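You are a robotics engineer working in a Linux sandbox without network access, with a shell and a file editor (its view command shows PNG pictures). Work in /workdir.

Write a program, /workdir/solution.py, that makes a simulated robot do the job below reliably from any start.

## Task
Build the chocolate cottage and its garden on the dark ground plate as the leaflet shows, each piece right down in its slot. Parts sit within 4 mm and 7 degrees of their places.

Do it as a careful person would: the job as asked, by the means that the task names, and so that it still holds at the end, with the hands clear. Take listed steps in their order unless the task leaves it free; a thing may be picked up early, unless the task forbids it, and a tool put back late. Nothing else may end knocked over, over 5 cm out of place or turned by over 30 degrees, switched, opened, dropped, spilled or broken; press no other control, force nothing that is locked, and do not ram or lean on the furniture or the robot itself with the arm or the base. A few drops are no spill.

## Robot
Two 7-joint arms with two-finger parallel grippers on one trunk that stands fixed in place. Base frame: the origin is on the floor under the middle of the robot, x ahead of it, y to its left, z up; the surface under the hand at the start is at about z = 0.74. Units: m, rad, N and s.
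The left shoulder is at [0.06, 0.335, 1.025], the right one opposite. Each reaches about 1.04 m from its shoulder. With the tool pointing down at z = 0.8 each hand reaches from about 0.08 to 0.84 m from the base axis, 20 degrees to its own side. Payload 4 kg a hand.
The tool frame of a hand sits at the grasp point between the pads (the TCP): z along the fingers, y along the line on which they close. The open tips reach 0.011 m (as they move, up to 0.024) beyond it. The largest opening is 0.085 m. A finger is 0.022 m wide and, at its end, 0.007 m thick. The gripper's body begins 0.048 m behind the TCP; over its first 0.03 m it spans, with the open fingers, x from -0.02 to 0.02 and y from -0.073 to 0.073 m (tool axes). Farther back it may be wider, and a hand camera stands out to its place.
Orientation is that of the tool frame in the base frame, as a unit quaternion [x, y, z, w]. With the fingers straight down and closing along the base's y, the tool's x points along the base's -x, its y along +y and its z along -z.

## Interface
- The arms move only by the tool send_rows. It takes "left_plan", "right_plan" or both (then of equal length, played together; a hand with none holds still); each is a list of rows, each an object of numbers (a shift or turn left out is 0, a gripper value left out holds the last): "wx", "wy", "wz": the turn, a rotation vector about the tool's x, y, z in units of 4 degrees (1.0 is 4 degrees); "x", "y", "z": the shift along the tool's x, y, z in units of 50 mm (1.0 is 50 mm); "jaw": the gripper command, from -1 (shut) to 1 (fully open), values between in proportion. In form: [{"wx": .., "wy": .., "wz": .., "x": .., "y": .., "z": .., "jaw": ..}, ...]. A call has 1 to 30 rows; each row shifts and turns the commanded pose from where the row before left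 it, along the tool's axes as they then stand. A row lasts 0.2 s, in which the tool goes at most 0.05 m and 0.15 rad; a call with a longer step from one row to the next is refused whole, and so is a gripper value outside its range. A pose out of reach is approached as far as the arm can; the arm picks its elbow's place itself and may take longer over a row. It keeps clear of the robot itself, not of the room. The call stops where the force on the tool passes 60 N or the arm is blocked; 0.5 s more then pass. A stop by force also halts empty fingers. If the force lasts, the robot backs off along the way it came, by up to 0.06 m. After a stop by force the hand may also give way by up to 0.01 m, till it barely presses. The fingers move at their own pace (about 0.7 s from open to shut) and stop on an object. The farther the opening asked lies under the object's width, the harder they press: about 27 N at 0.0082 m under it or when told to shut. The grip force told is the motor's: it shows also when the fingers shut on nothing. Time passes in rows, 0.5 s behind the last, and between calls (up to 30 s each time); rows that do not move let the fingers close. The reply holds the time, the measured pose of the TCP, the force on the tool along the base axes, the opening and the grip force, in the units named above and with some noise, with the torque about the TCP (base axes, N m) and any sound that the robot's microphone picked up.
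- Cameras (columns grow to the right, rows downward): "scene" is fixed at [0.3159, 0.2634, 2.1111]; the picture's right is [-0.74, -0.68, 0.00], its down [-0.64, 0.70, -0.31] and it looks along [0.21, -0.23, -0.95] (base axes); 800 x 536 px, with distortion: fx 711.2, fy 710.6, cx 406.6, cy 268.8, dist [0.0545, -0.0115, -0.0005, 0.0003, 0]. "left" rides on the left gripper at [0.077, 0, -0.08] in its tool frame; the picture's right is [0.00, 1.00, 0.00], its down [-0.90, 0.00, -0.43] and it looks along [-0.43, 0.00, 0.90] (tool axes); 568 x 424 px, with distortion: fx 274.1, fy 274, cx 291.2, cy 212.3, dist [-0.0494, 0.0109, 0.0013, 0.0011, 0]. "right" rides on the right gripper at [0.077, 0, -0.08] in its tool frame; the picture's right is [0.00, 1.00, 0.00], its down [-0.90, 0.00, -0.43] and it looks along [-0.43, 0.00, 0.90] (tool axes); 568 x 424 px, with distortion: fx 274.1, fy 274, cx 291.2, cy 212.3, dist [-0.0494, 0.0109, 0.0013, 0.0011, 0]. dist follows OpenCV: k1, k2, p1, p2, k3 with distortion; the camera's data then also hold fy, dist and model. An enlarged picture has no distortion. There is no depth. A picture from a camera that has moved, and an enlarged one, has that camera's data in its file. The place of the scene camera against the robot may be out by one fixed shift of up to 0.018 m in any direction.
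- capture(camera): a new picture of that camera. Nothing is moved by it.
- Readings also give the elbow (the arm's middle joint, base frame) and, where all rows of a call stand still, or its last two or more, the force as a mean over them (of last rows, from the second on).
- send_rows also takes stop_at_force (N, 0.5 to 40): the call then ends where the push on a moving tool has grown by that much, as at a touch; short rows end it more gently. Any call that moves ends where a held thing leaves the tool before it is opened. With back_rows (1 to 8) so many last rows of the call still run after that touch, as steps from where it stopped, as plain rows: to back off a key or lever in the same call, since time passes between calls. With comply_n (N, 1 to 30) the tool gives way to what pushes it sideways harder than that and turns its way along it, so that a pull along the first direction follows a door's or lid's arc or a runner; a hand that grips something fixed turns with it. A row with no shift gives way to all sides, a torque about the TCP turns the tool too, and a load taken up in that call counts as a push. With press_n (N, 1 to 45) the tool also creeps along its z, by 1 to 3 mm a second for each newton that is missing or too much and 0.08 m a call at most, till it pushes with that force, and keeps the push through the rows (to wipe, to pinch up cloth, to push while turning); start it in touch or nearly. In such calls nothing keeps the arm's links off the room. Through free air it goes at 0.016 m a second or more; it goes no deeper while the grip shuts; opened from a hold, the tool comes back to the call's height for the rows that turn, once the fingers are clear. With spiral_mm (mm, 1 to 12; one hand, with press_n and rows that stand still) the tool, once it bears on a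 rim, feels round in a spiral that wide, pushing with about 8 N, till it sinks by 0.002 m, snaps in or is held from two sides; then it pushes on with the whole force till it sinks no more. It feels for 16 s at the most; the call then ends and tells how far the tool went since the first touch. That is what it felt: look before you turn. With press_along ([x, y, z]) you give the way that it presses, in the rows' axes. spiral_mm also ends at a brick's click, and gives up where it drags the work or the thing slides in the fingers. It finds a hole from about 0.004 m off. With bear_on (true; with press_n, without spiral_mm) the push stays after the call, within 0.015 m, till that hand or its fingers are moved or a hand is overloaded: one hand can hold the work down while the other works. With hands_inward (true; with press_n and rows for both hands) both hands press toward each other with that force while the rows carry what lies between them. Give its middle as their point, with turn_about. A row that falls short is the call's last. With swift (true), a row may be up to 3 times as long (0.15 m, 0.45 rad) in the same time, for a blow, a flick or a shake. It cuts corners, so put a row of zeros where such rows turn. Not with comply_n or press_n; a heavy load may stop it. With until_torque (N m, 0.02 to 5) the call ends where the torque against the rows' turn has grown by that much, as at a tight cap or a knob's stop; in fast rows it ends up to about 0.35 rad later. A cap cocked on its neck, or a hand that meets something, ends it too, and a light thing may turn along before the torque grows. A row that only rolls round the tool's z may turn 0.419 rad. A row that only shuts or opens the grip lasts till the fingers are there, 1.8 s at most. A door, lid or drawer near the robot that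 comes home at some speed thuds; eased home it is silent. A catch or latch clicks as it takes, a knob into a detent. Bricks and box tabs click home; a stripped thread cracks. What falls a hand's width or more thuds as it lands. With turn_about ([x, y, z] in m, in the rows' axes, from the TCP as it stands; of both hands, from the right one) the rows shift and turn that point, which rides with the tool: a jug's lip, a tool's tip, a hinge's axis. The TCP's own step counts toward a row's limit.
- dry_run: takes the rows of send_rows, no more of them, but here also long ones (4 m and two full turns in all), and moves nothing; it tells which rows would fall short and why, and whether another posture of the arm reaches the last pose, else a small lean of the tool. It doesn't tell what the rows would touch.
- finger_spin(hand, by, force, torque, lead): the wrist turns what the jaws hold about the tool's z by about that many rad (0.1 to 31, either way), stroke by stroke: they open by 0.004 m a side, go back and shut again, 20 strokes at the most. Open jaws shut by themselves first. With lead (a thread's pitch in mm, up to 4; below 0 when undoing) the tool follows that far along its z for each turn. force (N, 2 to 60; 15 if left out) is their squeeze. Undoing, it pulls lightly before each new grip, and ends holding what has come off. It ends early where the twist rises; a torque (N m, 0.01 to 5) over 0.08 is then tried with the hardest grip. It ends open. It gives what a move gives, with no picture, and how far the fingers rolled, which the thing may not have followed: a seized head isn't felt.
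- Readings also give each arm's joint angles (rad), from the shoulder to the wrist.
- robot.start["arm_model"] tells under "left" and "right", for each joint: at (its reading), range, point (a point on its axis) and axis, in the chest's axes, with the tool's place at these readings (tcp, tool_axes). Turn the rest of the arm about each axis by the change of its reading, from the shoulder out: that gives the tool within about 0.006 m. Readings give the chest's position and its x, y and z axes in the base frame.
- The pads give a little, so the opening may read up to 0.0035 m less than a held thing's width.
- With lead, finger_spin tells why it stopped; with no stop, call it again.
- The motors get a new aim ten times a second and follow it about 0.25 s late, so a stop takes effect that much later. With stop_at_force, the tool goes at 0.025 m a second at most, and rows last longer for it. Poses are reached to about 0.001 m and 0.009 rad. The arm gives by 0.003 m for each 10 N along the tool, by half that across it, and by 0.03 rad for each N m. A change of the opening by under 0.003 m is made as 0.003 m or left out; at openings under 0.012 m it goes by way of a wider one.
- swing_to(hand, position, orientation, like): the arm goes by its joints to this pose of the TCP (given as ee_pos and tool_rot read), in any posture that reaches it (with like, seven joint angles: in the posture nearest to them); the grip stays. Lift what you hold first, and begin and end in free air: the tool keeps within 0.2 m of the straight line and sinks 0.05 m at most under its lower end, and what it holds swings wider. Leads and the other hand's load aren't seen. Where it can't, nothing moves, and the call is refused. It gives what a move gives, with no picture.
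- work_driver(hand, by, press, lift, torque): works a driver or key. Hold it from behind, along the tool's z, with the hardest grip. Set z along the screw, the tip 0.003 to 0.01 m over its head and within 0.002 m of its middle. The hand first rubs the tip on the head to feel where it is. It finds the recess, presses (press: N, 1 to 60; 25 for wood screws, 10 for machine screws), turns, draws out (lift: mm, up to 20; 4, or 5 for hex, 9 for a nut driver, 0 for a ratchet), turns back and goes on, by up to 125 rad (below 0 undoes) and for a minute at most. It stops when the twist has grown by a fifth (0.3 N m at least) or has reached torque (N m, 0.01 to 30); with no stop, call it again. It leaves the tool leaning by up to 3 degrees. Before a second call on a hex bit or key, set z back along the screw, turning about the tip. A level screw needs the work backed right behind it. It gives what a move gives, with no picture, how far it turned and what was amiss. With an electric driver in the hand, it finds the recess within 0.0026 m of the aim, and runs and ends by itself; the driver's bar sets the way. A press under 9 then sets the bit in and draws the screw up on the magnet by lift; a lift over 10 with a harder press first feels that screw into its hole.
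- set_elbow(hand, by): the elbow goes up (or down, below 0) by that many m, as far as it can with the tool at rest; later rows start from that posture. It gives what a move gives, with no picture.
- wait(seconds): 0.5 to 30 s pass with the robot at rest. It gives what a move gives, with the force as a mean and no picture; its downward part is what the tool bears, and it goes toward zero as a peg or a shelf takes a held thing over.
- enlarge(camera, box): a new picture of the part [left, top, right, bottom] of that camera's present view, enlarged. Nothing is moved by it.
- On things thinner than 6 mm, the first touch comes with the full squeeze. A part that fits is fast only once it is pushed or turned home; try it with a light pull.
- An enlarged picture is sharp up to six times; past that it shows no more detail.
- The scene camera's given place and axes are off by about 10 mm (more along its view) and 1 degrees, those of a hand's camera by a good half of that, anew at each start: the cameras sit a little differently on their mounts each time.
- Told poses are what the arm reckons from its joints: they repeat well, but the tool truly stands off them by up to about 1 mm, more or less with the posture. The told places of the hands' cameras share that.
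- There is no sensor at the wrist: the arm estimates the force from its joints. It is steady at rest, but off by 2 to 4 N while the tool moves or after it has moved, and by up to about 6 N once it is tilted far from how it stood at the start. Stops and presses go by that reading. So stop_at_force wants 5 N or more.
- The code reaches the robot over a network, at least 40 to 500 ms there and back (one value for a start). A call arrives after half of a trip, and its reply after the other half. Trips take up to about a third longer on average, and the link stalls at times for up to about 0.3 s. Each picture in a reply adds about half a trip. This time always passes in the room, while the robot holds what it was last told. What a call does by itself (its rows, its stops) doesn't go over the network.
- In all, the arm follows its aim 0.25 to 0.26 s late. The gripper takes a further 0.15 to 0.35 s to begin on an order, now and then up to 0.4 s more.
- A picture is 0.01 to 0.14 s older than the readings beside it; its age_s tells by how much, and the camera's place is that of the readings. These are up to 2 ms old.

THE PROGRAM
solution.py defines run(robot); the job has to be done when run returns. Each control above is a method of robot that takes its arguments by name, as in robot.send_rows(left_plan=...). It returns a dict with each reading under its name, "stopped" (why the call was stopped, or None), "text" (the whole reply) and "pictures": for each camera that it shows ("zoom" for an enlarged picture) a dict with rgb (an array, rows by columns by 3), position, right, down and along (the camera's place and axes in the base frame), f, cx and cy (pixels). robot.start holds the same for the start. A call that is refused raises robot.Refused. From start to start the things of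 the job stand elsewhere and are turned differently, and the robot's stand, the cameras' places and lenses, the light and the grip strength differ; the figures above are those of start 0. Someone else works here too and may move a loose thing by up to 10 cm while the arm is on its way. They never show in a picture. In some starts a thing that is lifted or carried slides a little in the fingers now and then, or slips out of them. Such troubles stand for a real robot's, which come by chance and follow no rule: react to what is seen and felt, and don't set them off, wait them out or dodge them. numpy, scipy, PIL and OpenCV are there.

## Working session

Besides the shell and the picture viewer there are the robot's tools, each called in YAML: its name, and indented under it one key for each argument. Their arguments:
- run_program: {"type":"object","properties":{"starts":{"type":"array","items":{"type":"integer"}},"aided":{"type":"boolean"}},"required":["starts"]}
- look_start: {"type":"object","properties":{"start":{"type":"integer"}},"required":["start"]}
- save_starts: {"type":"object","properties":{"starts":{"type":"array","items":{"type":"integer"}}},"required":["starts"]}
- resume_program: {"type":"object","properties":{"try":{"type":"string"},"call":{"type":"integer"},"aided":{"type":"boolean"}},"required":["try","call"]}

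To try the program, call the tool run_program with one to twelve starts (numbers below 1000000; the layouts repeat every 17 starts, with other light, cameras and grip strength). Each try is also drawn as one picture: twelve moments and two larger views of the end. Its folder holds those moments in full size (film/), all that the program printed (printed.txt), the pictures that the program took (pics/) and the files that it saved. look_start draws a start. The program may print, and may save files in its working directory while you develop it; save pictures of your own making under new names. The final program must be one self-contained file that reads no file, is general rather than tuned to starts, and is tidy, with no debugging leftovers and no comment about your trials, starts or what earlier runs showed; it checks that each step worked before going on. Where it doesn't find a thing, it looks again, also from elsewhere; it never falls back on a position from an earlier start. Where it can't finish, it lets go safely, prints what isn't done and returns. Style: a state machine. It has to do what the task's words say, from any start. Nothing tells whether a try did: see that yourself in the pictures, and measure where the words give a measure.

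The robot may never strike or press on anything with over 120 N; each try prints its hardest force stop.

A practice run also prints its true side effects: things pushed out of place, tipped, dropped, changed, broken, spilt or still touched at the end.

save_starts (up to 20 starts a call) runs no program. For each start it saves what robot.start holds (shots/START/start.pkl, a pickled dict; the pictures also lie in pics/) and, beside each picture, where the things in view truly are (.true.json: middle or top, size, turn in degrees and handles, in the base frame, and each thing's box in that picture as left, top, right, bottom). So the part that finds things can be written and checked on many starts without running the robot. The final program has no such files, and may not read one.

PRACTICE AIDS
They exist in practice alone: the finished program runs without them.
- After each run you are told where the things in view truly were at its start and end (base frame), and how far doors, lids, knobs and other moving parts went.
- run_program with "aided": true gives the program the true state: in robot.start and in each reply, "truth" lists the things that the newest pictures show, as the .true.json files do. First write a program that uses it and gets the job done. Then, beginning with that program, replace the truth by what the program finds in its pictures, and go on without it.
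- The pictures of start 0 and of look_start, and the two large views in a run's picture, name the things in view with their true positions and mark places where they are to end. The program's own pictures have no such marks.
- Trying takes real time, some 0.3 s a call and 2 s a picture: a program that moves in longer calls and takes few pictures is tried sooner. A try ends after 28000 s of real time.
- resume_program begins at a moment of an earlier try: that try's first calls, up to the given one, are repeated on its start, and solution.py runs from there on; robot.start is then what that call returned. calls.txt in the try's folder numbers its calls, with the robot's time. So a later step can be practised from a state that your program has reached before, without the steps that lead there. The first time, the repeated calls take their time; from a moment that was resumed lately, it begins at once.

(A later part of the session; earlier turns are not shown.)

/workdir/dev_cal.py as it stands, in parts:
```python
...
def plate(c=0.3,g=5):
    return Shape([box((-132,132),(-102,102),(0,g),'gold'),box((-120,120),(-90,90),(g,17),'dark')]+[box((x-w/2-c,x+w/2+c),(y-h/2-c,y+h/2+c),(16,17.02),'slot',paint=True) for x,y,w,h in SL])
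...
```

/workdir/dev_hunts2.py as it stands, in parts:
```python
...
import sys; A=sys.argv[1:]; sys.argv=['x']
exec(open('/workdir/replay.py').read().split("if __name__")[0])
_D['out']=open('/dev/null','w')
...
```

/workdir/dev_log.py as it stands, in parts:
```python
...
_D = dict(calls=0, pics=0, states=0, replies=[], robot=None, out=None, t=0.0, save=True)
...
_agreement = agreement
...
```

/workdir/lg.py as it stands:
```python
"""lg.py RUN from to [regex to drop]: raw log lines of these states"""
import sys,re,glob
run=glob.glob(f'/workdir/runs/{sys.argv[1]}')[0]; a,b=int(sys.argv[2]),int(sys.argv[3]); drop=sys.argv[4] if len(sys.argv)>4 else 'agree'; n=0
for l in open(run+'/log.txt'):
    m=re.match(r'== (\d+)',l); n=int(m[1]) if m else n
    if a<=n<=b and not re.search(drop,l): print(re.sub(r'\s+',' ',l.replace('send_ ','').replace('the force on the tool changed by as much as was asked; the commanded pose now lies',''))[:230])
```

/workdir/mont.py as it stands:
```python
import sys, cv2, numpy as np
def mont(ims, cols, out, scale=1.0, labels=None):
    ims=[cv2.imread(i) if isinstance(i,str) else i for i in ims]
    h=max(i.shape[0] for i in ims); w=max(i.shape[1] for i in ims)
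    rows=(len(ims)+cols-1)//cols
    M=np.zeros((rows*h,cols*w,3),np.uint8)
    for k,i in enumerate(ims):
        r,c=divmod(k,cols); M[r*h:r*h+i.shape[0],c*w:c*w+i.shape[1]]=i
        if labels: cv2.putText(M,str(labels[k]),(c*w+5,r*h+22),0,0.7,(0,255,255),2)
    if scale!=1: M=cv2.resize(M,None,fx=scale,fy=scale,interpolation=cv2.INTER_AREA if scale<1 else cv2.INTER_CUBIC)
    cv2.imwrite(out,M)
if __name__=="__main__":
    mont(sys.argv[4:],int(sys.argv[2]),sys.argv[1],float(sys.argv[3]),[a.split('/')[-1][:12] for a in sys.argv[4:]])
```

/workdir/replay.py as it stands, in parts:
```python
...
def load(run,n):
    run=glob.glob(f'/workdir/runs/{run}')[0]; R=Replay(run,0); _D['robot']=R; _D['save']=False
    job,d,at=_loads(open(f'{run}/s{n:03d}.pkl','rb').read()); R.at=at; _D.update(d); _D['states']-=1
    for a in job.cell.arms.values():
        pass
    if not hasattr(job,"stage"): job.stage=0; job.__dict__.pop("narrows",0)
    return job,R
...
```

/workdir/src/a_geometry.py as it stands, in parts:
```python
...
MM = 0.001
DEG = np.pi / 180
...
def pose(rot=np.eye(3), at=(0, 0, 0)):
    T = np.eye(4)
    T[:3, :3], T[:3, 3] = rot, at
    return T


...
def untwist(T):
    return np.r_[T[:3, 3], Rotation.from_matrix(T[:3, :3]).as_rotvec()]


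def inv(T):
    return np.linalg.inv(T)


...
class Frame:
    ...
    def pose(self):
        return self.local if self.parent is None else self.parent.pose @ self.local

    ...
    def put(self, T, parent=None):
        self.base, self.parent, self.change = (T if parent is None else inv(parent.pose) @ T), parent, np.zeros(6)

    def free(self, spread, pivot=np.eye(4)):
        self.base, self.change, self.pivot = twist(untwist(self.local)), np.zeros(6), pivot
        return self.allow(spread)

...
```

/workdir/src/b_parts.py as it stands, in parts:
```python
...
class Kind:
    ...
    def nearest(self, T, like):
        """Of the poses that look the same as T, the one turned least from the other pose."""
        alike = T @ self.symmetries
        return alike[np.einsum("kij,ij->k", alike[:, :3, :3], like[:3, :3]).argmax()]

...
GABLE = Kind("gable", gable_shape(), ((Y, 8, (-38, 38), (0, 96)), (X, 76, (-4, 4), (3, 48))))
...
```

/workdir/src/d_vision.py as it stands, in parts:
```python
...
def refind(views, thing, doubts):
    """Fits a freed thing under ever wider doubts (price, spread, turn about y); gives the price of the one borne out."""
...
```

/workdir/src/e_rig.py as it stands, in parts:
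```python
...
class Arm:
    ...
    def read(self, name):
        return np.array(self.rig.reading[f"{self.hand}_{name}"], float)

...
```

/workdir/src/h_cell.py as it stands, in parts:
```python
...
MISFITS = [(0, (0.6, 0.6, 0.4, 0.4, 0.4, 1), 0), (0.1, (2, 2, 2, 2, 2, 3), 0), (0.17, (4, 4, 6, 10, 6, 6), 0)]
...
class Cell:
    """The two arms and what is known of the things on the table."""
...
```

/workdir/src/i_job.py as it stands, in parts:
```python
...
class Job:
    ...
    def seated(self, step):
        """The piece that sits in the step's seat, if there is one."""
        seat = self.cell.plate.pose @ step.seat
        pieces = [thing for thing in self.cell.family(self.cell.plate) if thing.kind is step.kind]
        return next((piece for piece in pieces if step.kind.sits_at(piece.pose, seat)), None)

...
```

View /workdir/runs/027_start51/film.png

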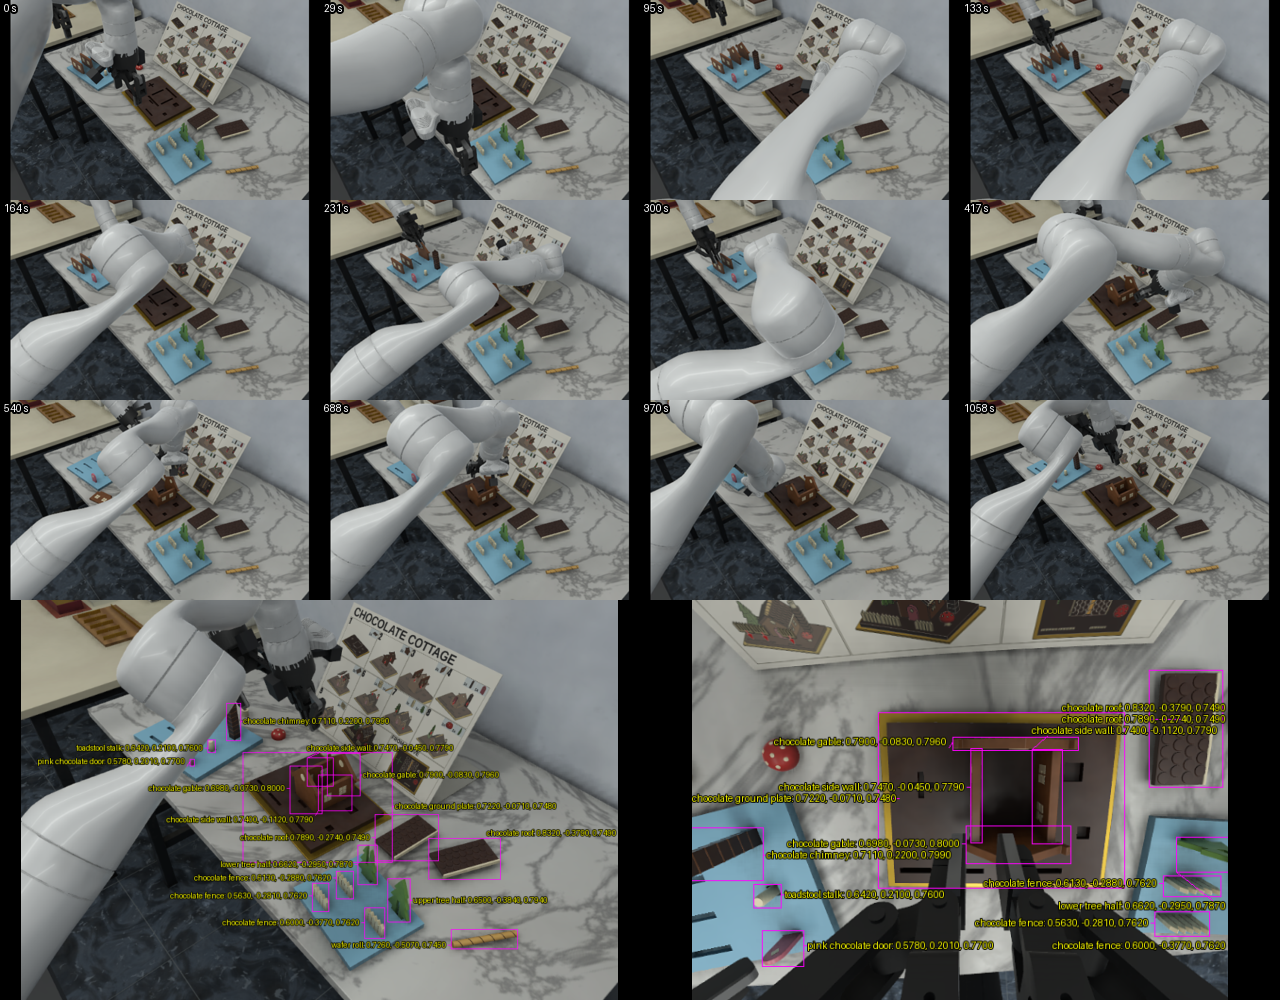

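```bash
cd /workdir; ls runs/027_start51/pics/*.png | sed 's/.*\///' | tr '\n' ' '; cat replay.py; tail -5 runs/027_start51/calls.txt | cut -c1-200
```

```text
295_zoom.png 299_zoom.png 302_left.png 304_right.png 309_left.png 311_left.png 313_zoom.png 316_zoom.png 321_zoom.png 323_left.png 327_right.png 329_right.png 332_left.png 337_zoom.png 341_zoom.png 343_zoom.png 345_left.png 349_left.png 355_left.png 358_left.png 361_zoom.png 364_zoom.png 366_zoom.png 369_right.png 371_left.png 375_left.png 377_right.png 379_zoom.png 381_zoom.png 386_zoom.png 389_zoom.png 393_zoom.png 411_zoom.png 412_zoom.png 436_zoom.png 437_zoom.png 441_zoom.png 442_zoom.png 444_zoom.png 445_zoom.png 447_zoom.png 448_zoom.png 450_zoom.png 451_zoom.png 453_zoom.png 454_zoom.png 456_zoom.png 457_zoom.png 459_right.png 460_zoom.png 463_zoom.png 464_zoom.png 466_zoom.png 467_zoom.png 469_zoom.png 470_zoom.png 472_right.png 473_zoom.png 475_right.png 476_zoom.png 478_right.png 479_zoom.png 481_right.png 482_zoom.png 484_right.png 485_zoom.png 487_right.png 488_zoom.png 490_right.png 491_zoom.png """replay.py RUN STATE [count]: re-runs states offline on the recorded replies; overlays go to v/o*.png"""
import sys,glob,pickle,os
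sys.path.insert(0,'/workdir')
exec(''.join(open(f).read() for f in sorted(glob.glob('/workdir/src/*.py')))+open('/workdir/dev_log.py').read())
from mont import mont
def overlay(view,traced,gain=1.5):
    im=np.clip(view.rgb*gain,0,255).astype(np.uint8)[...,::-1].copy()
    tr=Trace(view,traced)
    if len(tr.points):
        s,o=tr.scan(5); ok=(s*(np.abs(o)<(1.2+0.35*tr.per_mm)[:,None])).max(1)>np.where(tr.plain,0.3,0.15)
        for p,k,m in zip(tr.pixels,ok,tr.plain): cv2.circle(im,tuple(np.rint(p*8).astype(int)),8,((0,255,0) if k else (0,0,255)) if m else (255,200,0),-1,cv2.LINE_AA,3)
    return im
class Replay:
    class Refused(Exception): pass
    def __init__(self,run,at):
        self.replies=pickle.load(open(run+'/replies.pkl','rb')); self.at=at
        self.files=[f for f in sorted(glob.glob(run+'/pics/*.png'),key=lambda f:int(os.path.basename(f).split('_')[0])) if not os.path.basename(f).startswith('000')]
    def picture(self,p):
        p=dict(p); p['rgb']=cv2.imread(self.files[p['index']])[...,::-1].copy(); return p
    def __getattr__(self,control):
        def f(**a):
            pic=control in('capture','enlarge')
            while (self.replies[self.at][0] in('capture','enlarge'))!=pic:
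                if not pic: return self.last()
                self.at+=1
            c,r=self.replies[self.at]; self.at+=1
            if isinstance(r,str): raise self.Refused(r)
            r=dict(r); ps=[self.picture(p) for p in r['pictures'].values()]
            r['pictures']={n:p for p in ps for n in('zoom','left','right')} if False else ({('zoom' if control=='enlarge' else a['camera']):ps[0]} if ps else {})
            return r
        return f
    def last(self):
        return [r for c,r in self.replies[:self.at] if not isinstance(r,str) and 'left_ee_pos' in r][-1]
def load(run,n):
    run=glob.glob(f'/workdir/runs/{run}')[0]; R=Replay(run,0); _D['robot']=R; _D['save']=False
    job,d,at=_loads(open(f'{run}/s{n:03d}.pkl','rb').read()); R.at=at; _D.update(d); _D['states']-=1
    for a in job.cell.arms.values():
        pass
    if not hasattr(job,"stage"): job.stage=0; job.__dict__.pop("narrows",0)
    return job,R
IMS=[]
def hook(views,traced,r):
    for v in views: IMS.append((overlay(v,traced),f'{traced[0].kind.name[:12]} {r[0]:.2f}'))
if __name__=='__main__':
    job,R=load(sys.argv[1],int(sys.argv[2])); _D['hook']=hook
    try:
        for _ in range(int(sys.argv[3]) if len(sys.argv)>3 else 1): job.state=getattr(job,job.state.name.lower())()
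    except (Setback,IndexError) as e: print('ENDED',repr(e))
    for f in glob.glob('/workdir/v/o*.png'): os.remove(f)
    for k in range(0,len(IMS),4): mont([i for i,_ in IMS[k:k+4]],2,f'/workdir/v/o{k//4}.png',1,[l for _,l in IMS[k:k+4]])
    print(len(IMS),'overlays')
440 1050.1 s capture
441 1050.3 s enlarge
442 1054.7 s send_rows
443 1056.1 s send_rows
444 1057.6 s send_rows
```

```bash
cd /workdir; cat > /tmp/t60.py <<'E'
import sys; sys.argv=['x']
exec(open('/workdir/replay.py').read().split("if __name__")[0])
job,R=load('027_start51',49)
_D['quiet']=True
fp=Cell.find_plate
def find_plate(self,views,spread):
    fp(self,views,spread)
    st=job.steps[1]; g=job.seated(st); old=g.pose
    refind(views,g.free(np.zeros(6)),MISFITS)
    print('  GABLE',_D['pics'],untwist(inv(g.kind.nearest(self.plate.pose@st.seat,g.pose))@g.pose)/np.repeat([MM,DEG],3),_agreement(views,[g]))
    g.put(old,g.parent); print('     asis',_agreement(views,[g]))
Cell.find_plate=find_plate
import builtins
def log(*a):
    s=" ".join(str(v) for v in a)
    if s.startswith('==') or 'MEASURE' in s: print(s[:100])
try:
    for _ in range(14): job.state=getattr(job,job.state.name.lower())()
except (Setback,IndexError) as e: print('ENDED',repr(e))
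E
OMP_NUM_THREADS=1 python3 /tmp/t60.py; cd runs/027_start51/pics; python3 /workdir/mont.py /workdir/v/m.png 3 0.75 436_zoom.png 437_zoom.png 457_zoom.png 460_zoom.png 490_right.png 491_zoom.png
```

```text
== 49 CARRY [left wall] call 377 t 0 cpu 0
ENDED Setback('the plate is not where it was')
```

View /workdir/v/m.png

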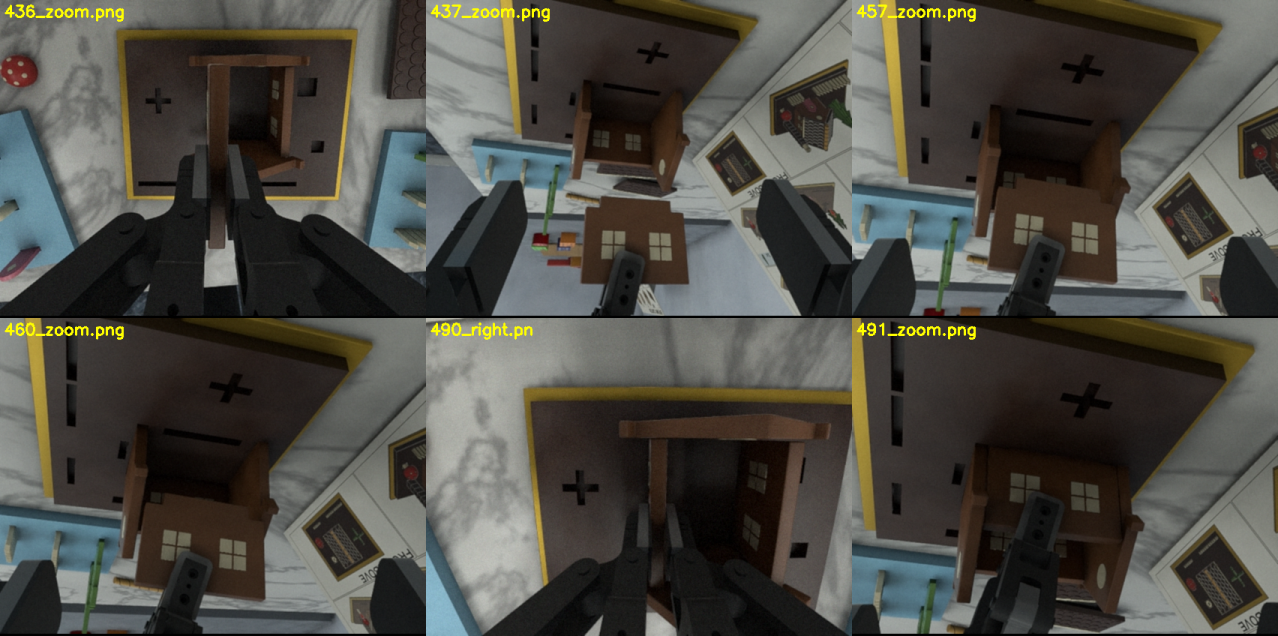

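```bash
cd /workdir; ls runs/027_start51/pics/*.png | wc -l; sed -i "s/^job,R=load('027_start51',49)/job,R=load('027_start51',49); R.files=R.files[-69:]/" /tmp/t60.py;  OMP_NUM_THREADS=1 python3 /tmp/t60.py
```

```text
70
== 49 CARRY [left wall] call 377 t 0 cpu 0
  GABLE 35 [-3.94 -0.1   3.58 -0.21  6.29 -0.12] (1.0, 34)
     asis (0.6333333333333333, 30)
    MEASURE h 121.3 stray 3.96 off [ -7.45  -0.44 121.    -0.31  -3.56  -0.5 ] inhand [ 0.71  0.68  
== 50 ALIGN [left wall] call 388 t 996 cpu 2
  GABLE 37 [-0.37  0.08 -0.02  0.21 -0.13  0.06] (0.6808510638297872, 47)
     asis (0.717391304347826, 46)
    MEASURE h 67.1 stray 1.11 off [-4.03 -1.11 67.01 -0.38  0.04  0.  ] inhand [ 0.54  0.65  0.52  0
  GABLE 39 [-1.32 -0.09  5.59 -0.3   4.34 -0.05] (0.8695652173913043, 46)
     asis (0.6666666666666666, 48)
    MEASURE h 66.6 stray 1.15 off [-2.94 -0.2  66.56 -0.05 -0.29  0.03] inhand [ 0.64  0.67  0.38  0
  GABLE 41 [-0.42  0.08 -0.02  0.21 -0.16  0.06] (0.7111111111111111, 45)
     asis (0.7111111111111111, 45)
    MEASURE h 67.4 stray 0.41 off [-4.34 -0.18 67.25  0.21  0.17  0.03] inhand [ 0.71  0.71  0.39  0
== 51 INSERT [left wall] call 399 t 1008 cpu 6
  GABLE 43 [0.17 0.43 3.27 0.13 4.72 0.08] (0.8444444444444444, 45)
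     asis (0.6888888888888889, 45)
    MEASURE h 64.2 stray 1.92 off [-5.47 -1.08 64.05 -0.03  0.63  0.14] inhand [ 0.75  0.69  0.36  0
== 52 ALIGN [left wall] call 402 t 1011 cpu 7
  GABLE 45 [-0.43  0.1  -0.03  0.24 -0.15  0.04] (0.6666666666666666, 48)
     asis (0.6458333333333334, 48)
    MEASURE h 64.3 stray 1.02 off [-3.62  0.49 64.22 -0.24 -0.06 -0.38] inhand [ 0.7   0.72  0.32  0
  GABLE 47 [-4.11 -0.12  4.04 -0.3   6.94 -0.08] (0.9302325581395349, 43)
     asis (0.6808510638297872, 47)
    MEASURE h 66.4 stray 0.51 off [-3.63  0.13 66.32  0.19 -0.38  0.21] inhand [ 0.76  0.7   0.27  0
== 53 INSERT [left wall] call 408 t 1016 cpu 10
  GABLE 49 [-0.36  0.11 -0.05  0.25 -0.15  0.06] (0.6956521739130435, 46)
     asis (0.6595744680851063, 47)
    MEASURE h 63.1 stray 0.45 off [-3.54  0.11 62.95  0.14 -0.11  0.33] inhand [ 0.75  0.68  0.31  0
== 54 ALIGN [left wall] call 411 t 1018 cpu 11
  GABLE 51 [-0.3   0.11 -0.05  0.2  -0.1   0.08] (0.6808510638297872, 47)
     asis (0.6956521739130435, 46)
    MEASURE h 65.8 stray 0.86 off [-3.39  0.46 65.71  0.17 -0.33  0.2 ] inhand [ 0.77  0.68  0.25  0
  GABLE 53 [-0.4   0.11 -0.04  0.22 -0.15  0.13] (0.6888888888888889, 45)
     asis (0.6739130434782609, 46)
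    MEASURE h 66.8 stray 0.84 off [-4.58  0.16 66.59 -0.22 -0.07 -0.29] inhand [ 0.81  0.68  0.24  0
== 55 INSERT [left wall] call 417 t 1024 cpu 14
  GABLE 55 [-0.38  0.12 -0.04  0.24 -0.14  0.08] (0.6808510638297872, 47)
     asis (0.6382978723404256, 47)
    MEASURE h 62.4 stray 1.04 off [-4.35 -0.71 62.21 -0.26  0.01 -0.28] inhand [ 0.79  0.7   0.24  0
== 56 ALIGN [left wall] call 420 t 1027 cpu 15
  GABLE 57 [-3.77 -0.16  3.99 -0.47  6.77 -0.  ] (0.9, 40)
     asis (0.6666666666666666, 42)
    MEASURE h 61.1 stray 1.13 off [-4.41  0.88 60.96  0.24  0.16  0.04] inhand [ 0.89  0.68  0.21  0
  GABLE 59 [-0.35  0.17 -0.05 -0.17 -0.18  0.26] (0.8048780487804879, 41)
     asis (0.7619047619047619, 42)
    MEASURE h 61.1 stray 0.21 off [-3.71  0.17 61.03  0.27  0.15  0.05] inhand [ 0.99  0.7   0.22  0
== 57 INSERT [left wall] call 426 t 1032 cpu 18
  GABLE 61 [-0.34  0.18 -0.04 -0.28 -0.17  0.28] (0.7948717948717948, 39)
     asis (0.8095238095238095, 42)
    MEASURE h 55.3 stray 0.32 off [-3.45  0.   55.2   0.31  0.09  0.06] inhand [ 1.02  0.69  0.29  0
== 58 ALIGN [left wall] call 429 t 1035 cpu 19
  GABLE 63 [-0.29  0.03 -0.03  0.23 -0.16 -0.02] (0.6808510638297872, 47)
     asis (0.7021276595744681, 47)
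    MEASURE h 55.3 stray 1.14 off [ 1.12  0.19 55.26 -0.27 -0.17 -0.03] inhand [ 0.95  0.72  0.21  0
  GABLE 65 [-0.31  0.03 -0.03  0.26 -0.15  0.02] (0.6739130434782609, 46)
     asis (0.6956521739130435, 46)
    MEASURE h 55.8 stray 0.44 off [ 0.12 -0.4  55.76 -0.22 -0.13 -0.05] inhand [ 0.9   0.73  0.28  0
== 59 INSERT [left wall] call 435 t 1040 cpu 21
  GABLE 67 [-0.42 -0.03  0.02  0.24 -0.19  0.12] (0.6818181818181818, 44)
     asis (0.725, 40)
    MEASURE h 10.9 stray 0.46 off [-0.29 -0.08 10.89 -0.13 -0.19 -0.05] inhand [ 0.95  0.67  0.11  0
== 60 ALIGN [left wall] call 438 t 1046 cpu 23
== 61 INSERT [left wall] call 438 t 1046 cpu 23
  GABLE 69 [ 1.26  0.15  0.91  0.35 -0.53  0.11] (0.8285714285714286, 35)
     asis (0.7105263157894737, 38)
    MEASURE h -0.1 stray 0.15 off [-0.13 -0.04 -0.12 -0.19 -0.05 -0.08] inhand [ 0.89  0.63  0.14  0
== 62 RELEASE [left wall] call 441 t 1050 cpu 27
```

```bash
cd /workdir; python3 lg.py 026_start51 33 39 'xxx' | cut -c1-200 | head -80; python3 lg.py 027_start51 40 47 'xxx' | cut -c1-200 | head -130
```

```text
== 33 CHOOSE [left wall] call 212 t 378 cpu 45 
 PLAN 1.3 left w8 tilt 30 back 0 rise 72 -> left w8 tilt 30 back 0 rise 116 cpu 2.5 
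== 34 LOCATE [left wall] call 212 t 378 cpu 47 
 213 swing l n0 [557.3 349.3 925.3] F [-1. 1. 0.] open 85.3 0.0 t 389 dq 0.01 
 214 l n2 [607.8 351.1 924.2] F [-2. 0. 0.] open 85.3 0.0 t 390 
 agree house rack 1.00 n202 pic74 [ 0. -0. -0.4 0. 0.1 -0. ] 
 agree side wall 1.00 n73 pic74 
 AT side wall [610.9 327.5 776.7] yaw -81.9 tilt 0.0 
== 35 PICK [left wall] call 215 t 390 cpu 47 
 216 l n1 jaw [607.4 350.9 925. ] F [-1. 1. -0.] open 20.0 0.0 t 392 
 217 l n2 [611.2 328.7 886. ] F [0. 0. 1.] open 20.0 0.0 t 393 
 218 l n8 [610.6 327.8 853. ] F [1. 0. 1.] open 20.0 0.1 t 396 
 agree side wall 1.00 n108 pic75 
 220 l n11 [610. 328.4 814.9] F [-1. -0. 1.] open 20.0 0.1 t 399 
 221 l n1 [611. 329.1 814.2] F [-1. -1. -0.] open 20.0 0.0 t 400 
 222 l n1 [610.4 328.1 813.9] F [ 0. -1. 0.] open 20.0 0.0 t 400 
 223 l n1 jaw [610.4 328.1 813.9] F [ 0. -1. 0.] open 8.0 5.0 t 402 
 227 l n1 jaw [610.4 328.1 813.9] F [ 0. -1. 0.] open 8.0 5.6 t 411 
 228 l n4 [610.6 328.1 833.7] F [ 0. -1. -2.] open 8.0 5.4 t 412 
 229 l n2 [610.1 327.8 885.9] F [-1. -1. 0.] open 8.0 5.2 t 413 
== 36 CARRY [left wall] call 229 t 413 cpu 48 
 230 l n1 [610.4 327.8 898.4] F [-0. -0. -1.] open 8.0 5.1 t 414 
 231 swing l n0 [649.4 289.6 962.9] F [-2. -1. -2.] open 8.0 4.4 t 416 dq 0.03 
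 232 swing l n0 [685.3 214.7 962.3] F [-1. 1. -1.] open 8.0 4.6 t 419 dq 0.04 
 233 swing l n0 [717.8 106.9 962.4] F [ 0. -1. -1.] open 0.0 27.9 t 422 STOP stopped (left hand): the held thing left the tool; the commanded pose is now the measured one heard: thud dq 0.05 
 SETBACK the side wall slipped out of the left hand 
== 37 RECOVER [left wall] call 233 t 422 cpu 48 
== 38 CHOOSE [left wall] call 233 t 422 cpu 48 
== 39 SURVEY [left wall] call 233 t 422 cpu 48 
 234 l n1 jaw [717.7 107.1 962.7] F [ 0. -1. -1.] open 84.8 0.1 t 424 
 235 swing l n0 [715.7 209.6 956.6] F [-0. -1. -1.] open 84.8 0.2 t 429 dq 0.08 
 237 swing r n0 [659.7 33.1 956.3] F [ 0. -1. 0.] open 85.3 0.0 t 434 dq 0.01 
 239 swing l n0 [ 462.2 159.1 1029.6] F [ 1. -0. -1.] open 84.8 0.1 t 446 dq 0.02 
 240 l n6 [563.8 114.4 920.8] F [-1. 1. -0.] open 84.8 0.1 t 448 
 242 r n6 [ 565.3 -24. 1066. ] F [ 1. -2. 0.] open 85.3 0.1 t 450 
 243 swing r n0 [706.9 -35.7 918.9] F [-0. 1. 0.] open 85.3 0.0 t 453 dq 0.02 
 245 swing r n0 [ 399.4 -400.1 1020.4] F [ 1. -0. 2.] open 85.3 0.0 t 467 dq 0.07 
 246 swing l n0 [724.2 -24.1 903.1] F [ 1. 0. -2.] open 84.8 0.1 t 471 dq 0.04 
 248 swing l n0 [728.4 169.6 953. ] F [ 1. -0. -1.] open 84.8 0.0 t 484 dq 0.05 
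 249 l n3 [777.8 157.7 903.4] F [-0. -0. -0.] open 84.8 0.0 t 485 
 251 swing r n0 [769.6 -71.3 902.2] F [-0. 0. 1.] open 85.3 0.0 t 489 dq 0.05 
 agree side wall 0.90 n343 pic82 
 agree side wall 0.58 n346 pic82 
 agree side wall 0.27 n339 pic82 
 agree side wall 0.31 n234 pic82 
 agree side wall 0.17 n334 pic82 
 agree toadstool hat 0.98 n101 pic82 
 agree toadstool hat 0.98 n101 pic82 
 agree chimney 0.91 n110 pic82 
 agree chimney 0.91 n110 pic82 
 agree toadstool stalk 0.73 n15 pic82 
 agree toadstool stalk 0.73 n15 pic82 
 agree toadstool stalk 0.73 n15 pic82 
 agree toadstool stalk 0.73 n15 pic82 
 253 l n3 [728. 169.3 952.9] F [-1. 0. 1.] open 84.8 0.1 t 501 
 254 swing l n0 [613. 163.4 900. ] F [-0. 0. 0.] open 84.8 0.0 t 511 dq 0.06 
 256 swing l n0 [646.2 267.7 900.4] F [-0. 0. -1.] open 84.8 0.1 t 521 dq 0.07 
 agree toadstool stalk 0.95 n74 pic84 
 agree toadstool stalk 0.95 n74 pic84 
 ground plate [723.2 -70.1 749.7] yaw -95.4 tilt 0.0 
 house rack [643.4 276.6 747.2] yaw -81.9 tilt 0.0 
 garden rack [ 608.6 -325.8 747.2] yaw -98.2 tilt 0.0 
 roof [ 791.1 -272.2 749.9] yaw -93.3 tilt 0.0 
 roof [ 834.4 -378.1 749.9] yaw -111.3 tilt 0.0 
 wafer roll [ 727.8 -505.4 746.7] yaw 61.3 tilt 90.0 
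 toadstool hat [803.8 168.8 750.8] yaw -0.1 tilt 0.0 
 chimney top [792. 295. 750.3] yaw -0.2 tilt 0.0 
 side wall [842.3 39.8 755.8] yaw -87.4 tilt 69.1 
 level 0.7411652121220772 [-3.4 1.77 0.28 0.25 0.4 0.23] [-5.95 -0.42 0.95 -0.76 -0.52 -0.31] 
== 40 CHOOSE [left wall] call 257 t 0 cpu 1 
 PLAN 8.8 left w0 tilt 45 back 0 rise 70 -> left w0 tilt 45 back 0 rise 70 PUSH [39. 74.] cpu 16.2 
== 41 LOCATE [left wall] call 257 t 0 cpu 17 
 258 swing l n0 [775.2 34.5 961.1] F [-0. 1. -0.] open 85.3 0.0 t 540 dq 0.01 
 259 l n4 [820.8 15.3 874.3] F [ 0. 1. -1.] open 85.3 0.0 t 541 
 agree side wall 0.17 n96 pic1 
 SETBACK the side wall is not where it was 
== 42 RECOVER [left wall] call 260 t 541 cpu 17 
== 43 CHOOSE [left wall] call 260 t 541 cpu 17 
== 44 SURVEY [left wall] call 260 t 541 cpu 17 
 261 l n4 [774.8 35.2 960.1] F [ 1. 1. -1.] open 85.3 0.0 t 543 
 262 swing l n0 [781.6 169.4 920.2] F [ 2. -1. -1.] open 85.3 0.1 t 551 dq 0.06 
 264 r n1 [774.7 -85.8 919.7] F [ 0. 1. -0.] open 85.3 0.1 t 552 
 266 swing r n0 [ 400. -399.8 1020.3] F [ 2. -1. 0.] open 85.3 0.1 t 556 dq 0.08 
 267 l n3 [732.7 181. 969.7] F [ 1. -0. -1.] open 85.3 0.2 t 558 
 268 swing l n0 [704.9 41.8 920.3] F [ 0. -0. -1.] open 85.3 0.0 t 571 dq 0.08 
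 270 swing l n0 [726.8 116.5 919.8] F [-0. 0. -1.] open 85.3 0.1 t 574 dq 0.06 
 272 swing l n0 [784.9 -3.1 921.3] F [-0. 1. -1.] open 85.3 0.1 t 588 dq 0.04 
 274 l n3 [739.7 18.4 971.1] F [ 1. 1. -1.] open 85.3 0.2 t 590 
 275 swing l n0 [773.6 113. 936.6] F [-2. 0. -0.] open 85.3 0.1 t 592 dq 0.01 
 277 r n3 [ 350.9 -390.4 1070. ] F [ 0. -2. 0.] open 85.3 0.1 t 594 
 278 r n3 [ 301.7 -381.2 1120.9] F [2. 1. 1.] open 85.3 0.1 t 595 
 279 swing r n0 [817.4 -56.5 904.9] F [-1. -0. -0.] open 85.3 0.0 t 602 dq 0.04 
 agree side wall 0.38 n334 pic8 
 agree side wall 0.28 n274 pic8 
 agree side wall 0.39 n328 pic8 
 agree side wall 0.27 n311 pic8 
 agree side wall 0.32 n300 pic8 
 281 swing l n0 [727.6 130.6 920.2] F [ 1. 0. -0.] open 85.3 0.0 t 626 dq 0.07 
 283 r n6 [ 714.2 -95.2 1014.4] F [0. 1. 0.] open 85.3 0.0 t 628 
 284 swing r n0 [722. -74.7 950. ] F [-2. 2. 1.] open 85.3 0.1 t 643 dq 0.04 
 286 swing r n0 [ 720.9 -125.5 919.8] F [ 1. -0. 0.] open 85.3 0.1 t 658 dq 0.07 
 288 l n6 [ 622.1 163.7 1029.2] F [ 0. -1. 0.] open 85.3 0.0 t 660 
 289 swing l n0 [671.6 77.2 919.9] F [ 0. -1. -1.] open 85.3 0.1 t 675 dq 0.07 
 291 l n2 [625.1 97.1 919.4] F [ 1. -0. -0.] open 85.3 0.0 t 688 
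 292 l n2 [579.8 117.1 920.3] F [ 1. -1. -0.] open 85.3 0.1 t 690 
 293 swing l n0 [805.7 5.3 904.6] F [-0. 0. -2.] open 85.3 0.1 t 694 dq 0.04 
 295 swing l n0 [ 399.9 399.5 1019.7] F [ 2. -0. -1.] open 85.3 0.0 t 699 dq 0.00 
 296 r n3 [ 673.2 -141.2 970.1] F [-0. -1. -0.] open 85.3 0.0 t 700 
 297 swing r n0 [818.8 -49.1 904.2] F [ 0. -1. -0.] open 85.3 0.1 t 704 dq 0.01 
 299 swing l n0 [773.9 121.3 935.7] F [ 0. 0. -1.] open 85.3 0.0 t 708 dq 0.00 
 agree side wall 0.35 n374 pic15 
 agree side wall 0.29 n319 pic15 
 agree side wall 0.35 n334 pic15 
 agree side wall 0.33 n342 pic15 
 agree side wall 0.17 n314 pic15 
 301 swing l n0 [703. 243.2 957.3] F [ 1. -0. 0.] open 85.3 0.0 t 719 dq 0.04 
 303 l n3 [ 654. 249. 1006.2] F [-0. 0. -1.] open 85.3 0.1 t 722 
 304 swing l n0 [727.8 371.2 919.6] F [ 0. -0. -1.] open 85.3 0.1 t 734 dq 0.00 
 306 r n3 [771.7 -66.6 954.3] F [-2. 0. 0.] open 85.3 0.1 t 736 
 307 swing r n0 [ 351.2 -390.9 1069.5] F [ 1. -0. 0.] open 85.3 0.0 t 743 dq 0.08 
 308 r n3 [ 400.1 -399.6 1020.6] F [-2. 1. 2.] open 85.3 0.1 t 744 
 309 swing l n0 [675.8 127.3 970. ] F [ 2. 0. -2.] open 85.3 0.0 t 753 dq 0.03 
 310 l n3 [723.6 112. 921.8] F [ 1. 0. -2.] open 85.3 0.1 t 755 
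 312 l n2 [675.6 126.9 920.1] F [ 1. -1. -1.] open 85.3 0.1 t 758 
 313 swing l n0 [670.1 167. 919.8] F [ 1. -0. -3.] open 85.3 0.0 t 760 dq 0.06 
 315 swing l n0 [798. 117.5 900.9] F [ 1. -1. -1.] open 85.3 0.1 t 775 dq 0.03 
 317 swing l n0 [ 706.8 197.4 1011. ] F [ 1. -0. -1.] open 85.3 0.1 t 790 dq 0.01 
 318 l n6 [814.8 174.6 901.9] F [-0. -0. -1.] open 85.3 0.1 t 792 
 320 swing r n0 [769.4 3. 937.9] F [-1. -0. 3.] open 85.3 0.1 t 807 dq 0.01 
 agree side wall 0.18 n405 pic22 
 agree side wall 0.11 n248 pic22 
 agree side wall 0.13 n267 pic22 
 agree side wall 0.15 n364 pic22 
 agree side wall 0.20 n259 pic22 
 322 swing r n0 [589.9 -44.6 973.6] F [-0. -2. 0.] open 85.3 0.1 t 827 dq 0.08 
 324 swing l n0 [527.2 130.7 919.9] F [ 2. -1. -1.] open 85.3 0.1 t 831 dq 0.05 
 326 swing r n0 [ 400.3 -399.5 1019.9] F [ 1. -2. 0.] open 85.3 0.1 t 835 dq 0.05 
 327 l n2 [481.8 151. 920.5] F [ 1. -0. -1.] open 85.3 0.0 t 836 
 328 swing l n0 [469.2 -72. 919.8] F [ 0. 1. -1.] open 85.3 0.1 t 846 dq 0.01 
 330 swing r n0 [ 669.1 -131.3 919.1] F [-2. -0. 1.] open 85.3 0.0 t 850 dq 0.01 
 332 l n6 [469.8 -38.1 908.4] F [ 1. -0. -1.] open 85.3 0.1 t 858 
 334 swing l n0 [417.4 173.1 907.6] F [-0. -1. -2.] open 85.3 0.0 t 863 dq 0.02 
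 336 l n3 [371.1 194.1 957.7] F [ 0. -1. -0.] open 85.3 0.0 t 864 
 337 swing l n0 [578.7 234.6 957.6] F [-1. 1. -1.] open 85.3 0.0 t 875 dq 0.01 
 338 l n3 [628. 224.7 907.9] F [-2. 0. -1.] open 85.3 0.0 t 876 
 agree side wall 1.00 n339 pic29 
 agree side wall 0.61 n340 pic29 
 agree side wall 0.16 n348 pic29 
 agree side wall 0.12 n352 pic29 
 agree side wall 0.28 n336 pic29 
 agree door 0.95 n121 pic29 
 agree door 0.95 n121 pic29 
 ground plate [723.2 -70.1 749.7] yaw -95.4 tilt 0.0 
 house rack [643.4 276.6 747.2] yaw -81.9 tilt 0.0 
 garden rack [ 608.6 -325.8 747.2] yaw -98.2 tilt 0.0 
 roof [ 791.1 -272.2 749.9] yaw -93.3 tilt 0.0 
 roof [ 834.4 -378.1 749.9] yaw -111.3 tilt 0.0 
 wafer roll [ 727.8 -505.4 746.7] yaw 61.3 tilt 90.0 
 toadstool hat [803.8 168.8 750.8] yaw -0.1 tilt 0.0 
 chimney top [792. 295. 750.3] yaw -0.2 tilt 0.0 
 side wall [548.5 91.7 745.2] yaw -71.5 tilt 90.0 
 level 0.7411652121220772 [-3.4 1.77 0.28 0.25 0.4 0.23] [-5.95 -0.42 0.95 -0.76 -0.52 -0.31] 
== 45 CHOOSE [left wall] call 339 t 876 cpu 95 
 PLAN 7.2 left w63 tilt 0 back 0 rise 76 -> right w8 tilt 15 back 0 rise 116 MEET [654. 67. 818.] cpu 29.7 
== 46 LOCATE [left wall] call 339 t 876 cpu 125 
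 340 swing l n0 [496.4 132.4 942.6] F [ 0. 0. -0.] open 85.3 0.0 t 911 dq 0.03 
 341 l n3 [541.9 111.4 882.2] F [0. 0. 0.] open 85.3 0.1 t 912 
 agree side wall 0.98 n231 pic30 
 AT side wall [548.5 91.4 745.2] yaw -71.5 tilt 90.0 
== 47 PICK [left wall] call 342 t 912 cpu 125 
 343 l n1 jaw [542. 111.8 882.9] F [-0. 1. -0.] open 75.2 0.0 t 913 
 344 l n2 [541. 110.1 837.4] F [-0. 0. -1.] open 75.2 0.1 t 914 
 345 l n9 [542.2 113. 800.9] F [ 0. -0. 0.] open 75.2 0.2 t 917 
 agree side wall 0.99 n211 pic31 
 347 l n10 [542.7 110.6 761.8] F [-0. -1. 0.] open 75.2 0.0 t 920 
 348 l n1 [541.8 111.2 762. ] F [ 3. -0. 0.] open 75.2 0.1 t 921 
 349 l n1 jaw [541.8 111.1 762.4] F [ 2. -0. 1.] open 62.5 18.0 t 922 
 353 l n4 [542. 110.9 782.3] F [ 1. -1. -3.] open 62.5 14.3 t 927 
 354 l n2 [541.4 111.4 837. ] F [ 1. -1. -1.] open 62.5 14.2 t 928 
```

```bash
cd /workdir; cat src/d_vision.py
```

```text
# ---------------------------------------------------------------- fitting models to the edges in pictures

TONES = np.array([(3, 0, 1 / 3), (-3, -3, 1 / 3), (0, 3, 1 / 3)])     # from log colour to two hues and the brightness
DARKNESS = 12                                                         # added to colours before their log is taken


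class Sight:
    """A pinhole camera on its mount at a station of the tool, with the things that it may show."""

    def __init__(self, f, centre, size, station, mount, things):
        self.f, self.centre, self.size = float(f), np.array(centre, float), np.array(size)
        self.station, self.mount, self.things = station, mount, things

    @property
    def pose(self):
        return self.station.local @ self.mount.local

    def project(self, points):
        local = apply(inv(self.pose), points)
        return self.f * local[..., :2] / np.maximum(local[..., 2:], 1e-3) + self.centre, local[..., 2]

    def rays(self, pixels):
        flat = (np.atleast_2d(pixels) - self.centre) / self.f
        return unit(np.c_[flat, np.ones(len(flat))]) @ self.pose[:3, :3].T

    def shows(self, pixels, margin=3):
        return ((pixels >= margin) & (pixels < self.size - 1 - margin)).all(-1)


class View(Sight):
    """A sight with its picture, freed of distortion."""

    def __init__(self, picture, station, mount, things):
        self.rgb = np.asarray(picture["rgb"], np.float32)[..., :3]
        super().__init__(picture["f"], (picture["cx"], picture["cy"]), self.rgb.shape[1::-1], station, mount, things)
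        if picture.get("dist") is not None:
            lens = np.array([[self.f, 0, self.centre[0]], [0, picture["fy"], self.centre[1]], [0, 0, 1]])
            plain = lens.copy()
            plain[1, 1] = self.f
            self.rgb = cv2.undistort(self.rgb, lens, np.asarray(picture["dist"], float), None, plain)

    def sample(self, pixels):
        pixels = pixels.astype(np.float32)
        return cv2.remap(self.rgb, pixels[..., 0], pixels[..., 1], cv2.INTER_LINEAR, borderMode=cv2.BORDER_REPLICATE)


def outline_points(sight, thing, spacing=7):
    """Points along the thing's outlines and creases that face the camera, with their directions in the picture."""
    T = thing.pose
    a, b, n1, n2 = thing.shape.edges.transpose(1, 0, 2)
    to_eye = apply(inv(T), sight.pose[:3, 3]) - a
    front1, front2 = (n1 * to_eye).sum(1) > 0, (n2 * to_eye).sum(1) > 0
    chosen = (front1 != front2) | (front1 & ((n1 * n2).sum(1) < 0.6))
    a, b = apply(T, a[chosen]), apply(T, b[chosen])
    (pa, da), (pb, db) = sight.project(a), sight.project(b)
    length = np.where(np.minimum(da, db) > 0.02, np.linalg.norm(pb - pa, axis=1), 0)
    counts = np.where(length > 2.5, np.clip(length // spacing, 1, 150), 0).astype(int)
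    edge = np.repeat(np.arange(len(a)), counts)
    share = (np.arange(len(edge)) - np.repeat(np.cumsum(counts) - counts, counts) + 0.5) / counts[edge]
    points, along = a[edge] + (b - a)[edge] * share[:, None], unit(pb - pa)[edge]
    inside = sight.shows(sight.project(points)[0], 4)
    return points[inside], along[inside]


class Trace:
    """The edges of some things that a sight should show, and what its picture shows across each of them."""

    def __init__(self, sight, traced):
        self.sight, self.traced, eye = sight, traced, sight.pose[:3, 3]
        outlines = [outline_points(sight, thing) for thing in traced]
        points, along = (np.vstack(v) for v in zip(*outlines))
        owner = np.repeat(np.arange(len(traced)), [len(p) for p, _ in outlines])
        pixels, across = sight.project(points)[0], along[:, ::-1] * [-1, 1]
        rays = sight.rays(np.vstack([pixels + aside * across for aside in (0, -0.9, 0.9, -3.2, 3.2)]))
        things = traced + [thing for thing in sight.things if thing not in traced]
        depth, colour, normal = [np.split(v, 5) for v in cast(things, eye, rays)]
        seen = depth[0] > np.linalg.norm(points - eye, axis=1) - 0.25 * MM
        contrast = np.log((PALETTE[colour[2]] + DARKNESS) / (PALETTE[colour[1]] + DARKNESS)) @ TONES
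        jump = np.abs(np.minimum(depth[1], 9) - np.minimum(depth[2], 9)) > 6 * MM
        plain = contrast.any(1) & (colour[1] == colour[3]) & (colour[2] == colour[4])
        keep = seen & (contrast.any(1) | jump | ((normal[1] * normal[2]).sum(1) < 0.6))
        self.points, self.owner, self.pixels, self.along, self.across, self.contrast, self.plain = (
            v[keep] for v in (points, owner, pixels, along, across, contrast, plain))
        self.per_mm = sight.f * MM / sight.project(self.points)[1]
        self.noise = np.hypot(0.5, 0.12 * self.per_mm)

    def rates(self, frames):
        """By how many pixels each edge moves across itself for a change of each frame."""
        sight = self.sight
        aside = ((self.pixels - sight.centre) * self.across).sum(1) / sight.f
        pull = (np.c_[self.across, -aside] * (self.per_mm / MM)[:, None]) @ sight.pose[:3, :3].T
        columns = []
        for frame in frames:
            riding = np.array([frame in thing.chain for thing in self.traced], float)[self.owner]
            T = (sight.pose if frame is sight.mount else frame.pose) @ frame.pivot
            rates = np.c_[pull @ T[:3, :3], np.cross(self.points - T[:3, 3], pull) @ T[:3, :3]]
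            columns.append(rates * (riding - (frame in (sight.station, sight.mount)))[:, None])
        return np.hstack(columns)

    def scan(self, reach):
        """Strength (0 to 1, at peaks only) and exact offset of the picture's edges across each model edge."""
        steps = np.arange(-reach - 3, reach + 4)
        ray = self.pixels[:, None] + steps[None, :, None] * self.across[:, None]
        profile = np.mean([self.sight.sample(ray + k * self.along[:, None]) for k in (-2, -1, 0, 1, 2)], axis=0)
        smooth, gradient = gaussian_filter1d(profile, 1.0, axis=1) + DARKNESS, gaussian_filter1d(profile, 1.0, axis=1, order=1)
        slope, level = (gradient / smooth) @ TONES, smooth.mean(2)
        hue_step, light_step = np.linalg.norm(self.contrast[:, :2], axis=1, keepdims=True), self.contrast[:, 2:]
        hue = (slope[..., :2] * unit(self.contrast[:, None, :2])).sum(2)
        light = np.where(np.abs(light_step) > 0.7, slope[..., 2] * np.sign(light_step), np.abs(slope[..., 2]))
        trust = hue_step / (hue_step + np.abs(light_step) + 0.15)       # shadows change the light, but not the hue
        rise = trust * hue + (1 - trust) * np.where(trust > 0.7, np.minimum(light, 3 * hue), light)
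        faint = np.maximum(0.06 * (trust * hue_step + (1 - trust) * np.abs(light_step)), 0.012 + 2.5 / level)
        before, here, after = (np.linalg.norm(gradient[:, k:k - 6], axis=2) for k in (2, 3, 4))
        peak = (here >= before) & (here > after) & (rise[:, 3:-3] > 0) & self.sight.shows(ray[:, 3:-3], 1)
        strength = np.where(peak, (rise ** 2 / (rise ** 2 + faint ** 2))[:, 3:-3], 0)
        fine = np.where(peak, (before - after) / np.minimum(2 * (before - 2 * here + after), -1e-6), 0)
        return strength * np.where(self.plain, 1, 0.5)[:, None], steps[3:-3] + fine


def trace_all(views, traced):
    return [trace for trace in (Trace(view, traced) for view in views) if len(trace.points)]


def best_step(rates, strength, now, spread):
    """Cross-entropy search for the change that lays the most model edges on edges of the pictures."""
    rng = np.random.default_rng(0)
    some = rng.permutation(len(rates))[:600]
    rates, strength = rates[some], strength[some]
    rows, reach = np.arange(len(rates)), strength.shape[1] // 2
    best, centre, root = np.zeros(len(now)), np.zeros(len(now)), np.diag(1.3 * spread)
    offsets = np.arange(2 * reach + 1)
    for _ in range(6):
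        blur = max(1.2, 0.22 * np.median(np.linalg.norm(rates @ root, axis=1)))
        kernel = np.exp(-0.5 * (np.subtract.outer(offsets, offsets) / blur) ** 2)
        table = np.zeros((len(rates), 2 * reach + 3), np.float32)
        for k in offsets:
            table[:, k + 1] = (strength * kernel[k]).max(1)
        tries = np.vstack([best, centre + rng.standard_normal((1200, len(now))) @ root.T])
        cells = np.clip(np.rint(tries @ rates.T).astype(int) + reach + 1, 0, 2 * reach + 2)
        score = table[rows, cells].mean(1) - 0.002 * (((tries + now) / spread) ** 2).sum(1)
        elite = tries[np.argsort(-score)[:50]]
        best, centre = elite[0], elite[:15].mean(0)
        root = np.linalg.cholesky(np.cov(elite.T) + np.diag((0.02 * spread) ** 2))
    return best


def fit(views, frames, traced, searches=1, rounds=2):
    """Changes the freed frames till the traced things lie on the pictures' edges: by wide searches, then finely."""
    spread = np.concatenate([frame.spread for frame in frames])
    for wide in [True] * searches + [False] * rounds:
        traces = trace_all(views, traced)
        if not traces:
            return
        rates, noise = np.vstack([t.rates(frames) for t in traces]), np.concatenate([t.noise for t in traces])
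        reach = int(np.clip(3 * np.percentile(np.linalg.norm(rates * spread, axis=1), 90), 8, 80)) if wide else 8
        strength, offset = (np.vstack(v) for v in zip(*[t.scan(reach) for t in traces]))
        now = np.concatenate([frame.change for frame in frames])
        step = best_step(rates, strength, now, spread) if wide else np.zeros(len(now))
        for slack in (5, 3.5, 2.5, 2, 1.5, 1.5):
            miss = offset - (rates @ step)[:, None]
            belief = strength * np.exp(-0.5 * (miss / (slack * noise)[:, None]) ** 2)
            pick = np.arange(len(rates)), belief.argmax(1)
            weighted = rates.T * (belief[pick] / (3 * noise) ** 2)
            step = np.linalg.solve(weighted @ rates + np.diag(spread ** -2.0), weighted @ offset[pick] - now / spread ** 2)
        for frame, change in zip(frames, step.reshape(-1, 6)):
            frame.change = frame.change + change


def agreement(views, traced, plain=True):
    """The share of the things' plain colour edges, or else of the others, that the pictures show, and how many there should be."""
    hits = []
    for trace in trace_all(views, traced):
        strength, offset = trace.scan(5)
        close = np.abs(offset) < (1.2 + 0.35 * trace.per_mm)[:, None]
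        hits += list(((strength * close).max(1) > (0.3 if plain else 0.15))[trace.plain == plain])
    return (float(np.mean(hits)) if hits else 0.0), len(hits)


def support(views, traced):
    """The agreement, which counts for less where few edges show."""
    share, count = agreement(views, traced)
    return share * min(count / 20, 1)


def refind(views, thing, doubts):
    """Fits a freed thing under ever wider doubts (price, spread, turn about y); gives the price of the one borne out."""
    verdicts, base = [], thing.base
    for price, spread, degrees in doubts:
        if not verdicts or max(verdict[0] for verdict in verdicts) < 0.93 - price:
            thing.base, thing.change = base @ thing.pivot @ turn(Y, degrees) @ inv(thing.pivot), np.zeros(6)
            fit(views, [thing.allow(spread)], [thing], searches=1 + (price > 0.1) + (price > 0.2))
            share = support(views, [thing])
            if not verdicts or share > 0.5 + price:
                verdicts.append((share - price, price, thing.base, thing.change, thing.spread))
    _, price, thing.base, thing.change, thing.spread = max(verdicts, key=lambda verdict: verdict[0])
    return price


def exposure(sight, things):
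    """The share of the things' edges that nothing else hides."""
    bare = Sight(sight.f, sight.centre, sight.size, sight.station, sight.mount, [])
    return len(Trace(sight, things).points) / max(len(Trace(bare, things).points), 1)


def information(sight, thing):
    """How much a sight would tell about the freed thing's pose."""
    trace = Trace(sight, [thing])
    rates = trace.rates([thing])
    weight = np.clip(np.linalg.norm(trace.contrast, axis=1), 0.05, np.where(trace.plain, 1, 0.3))
    return (rates.T * weight / (3 * trace.noise) ** 2) @ rates
```

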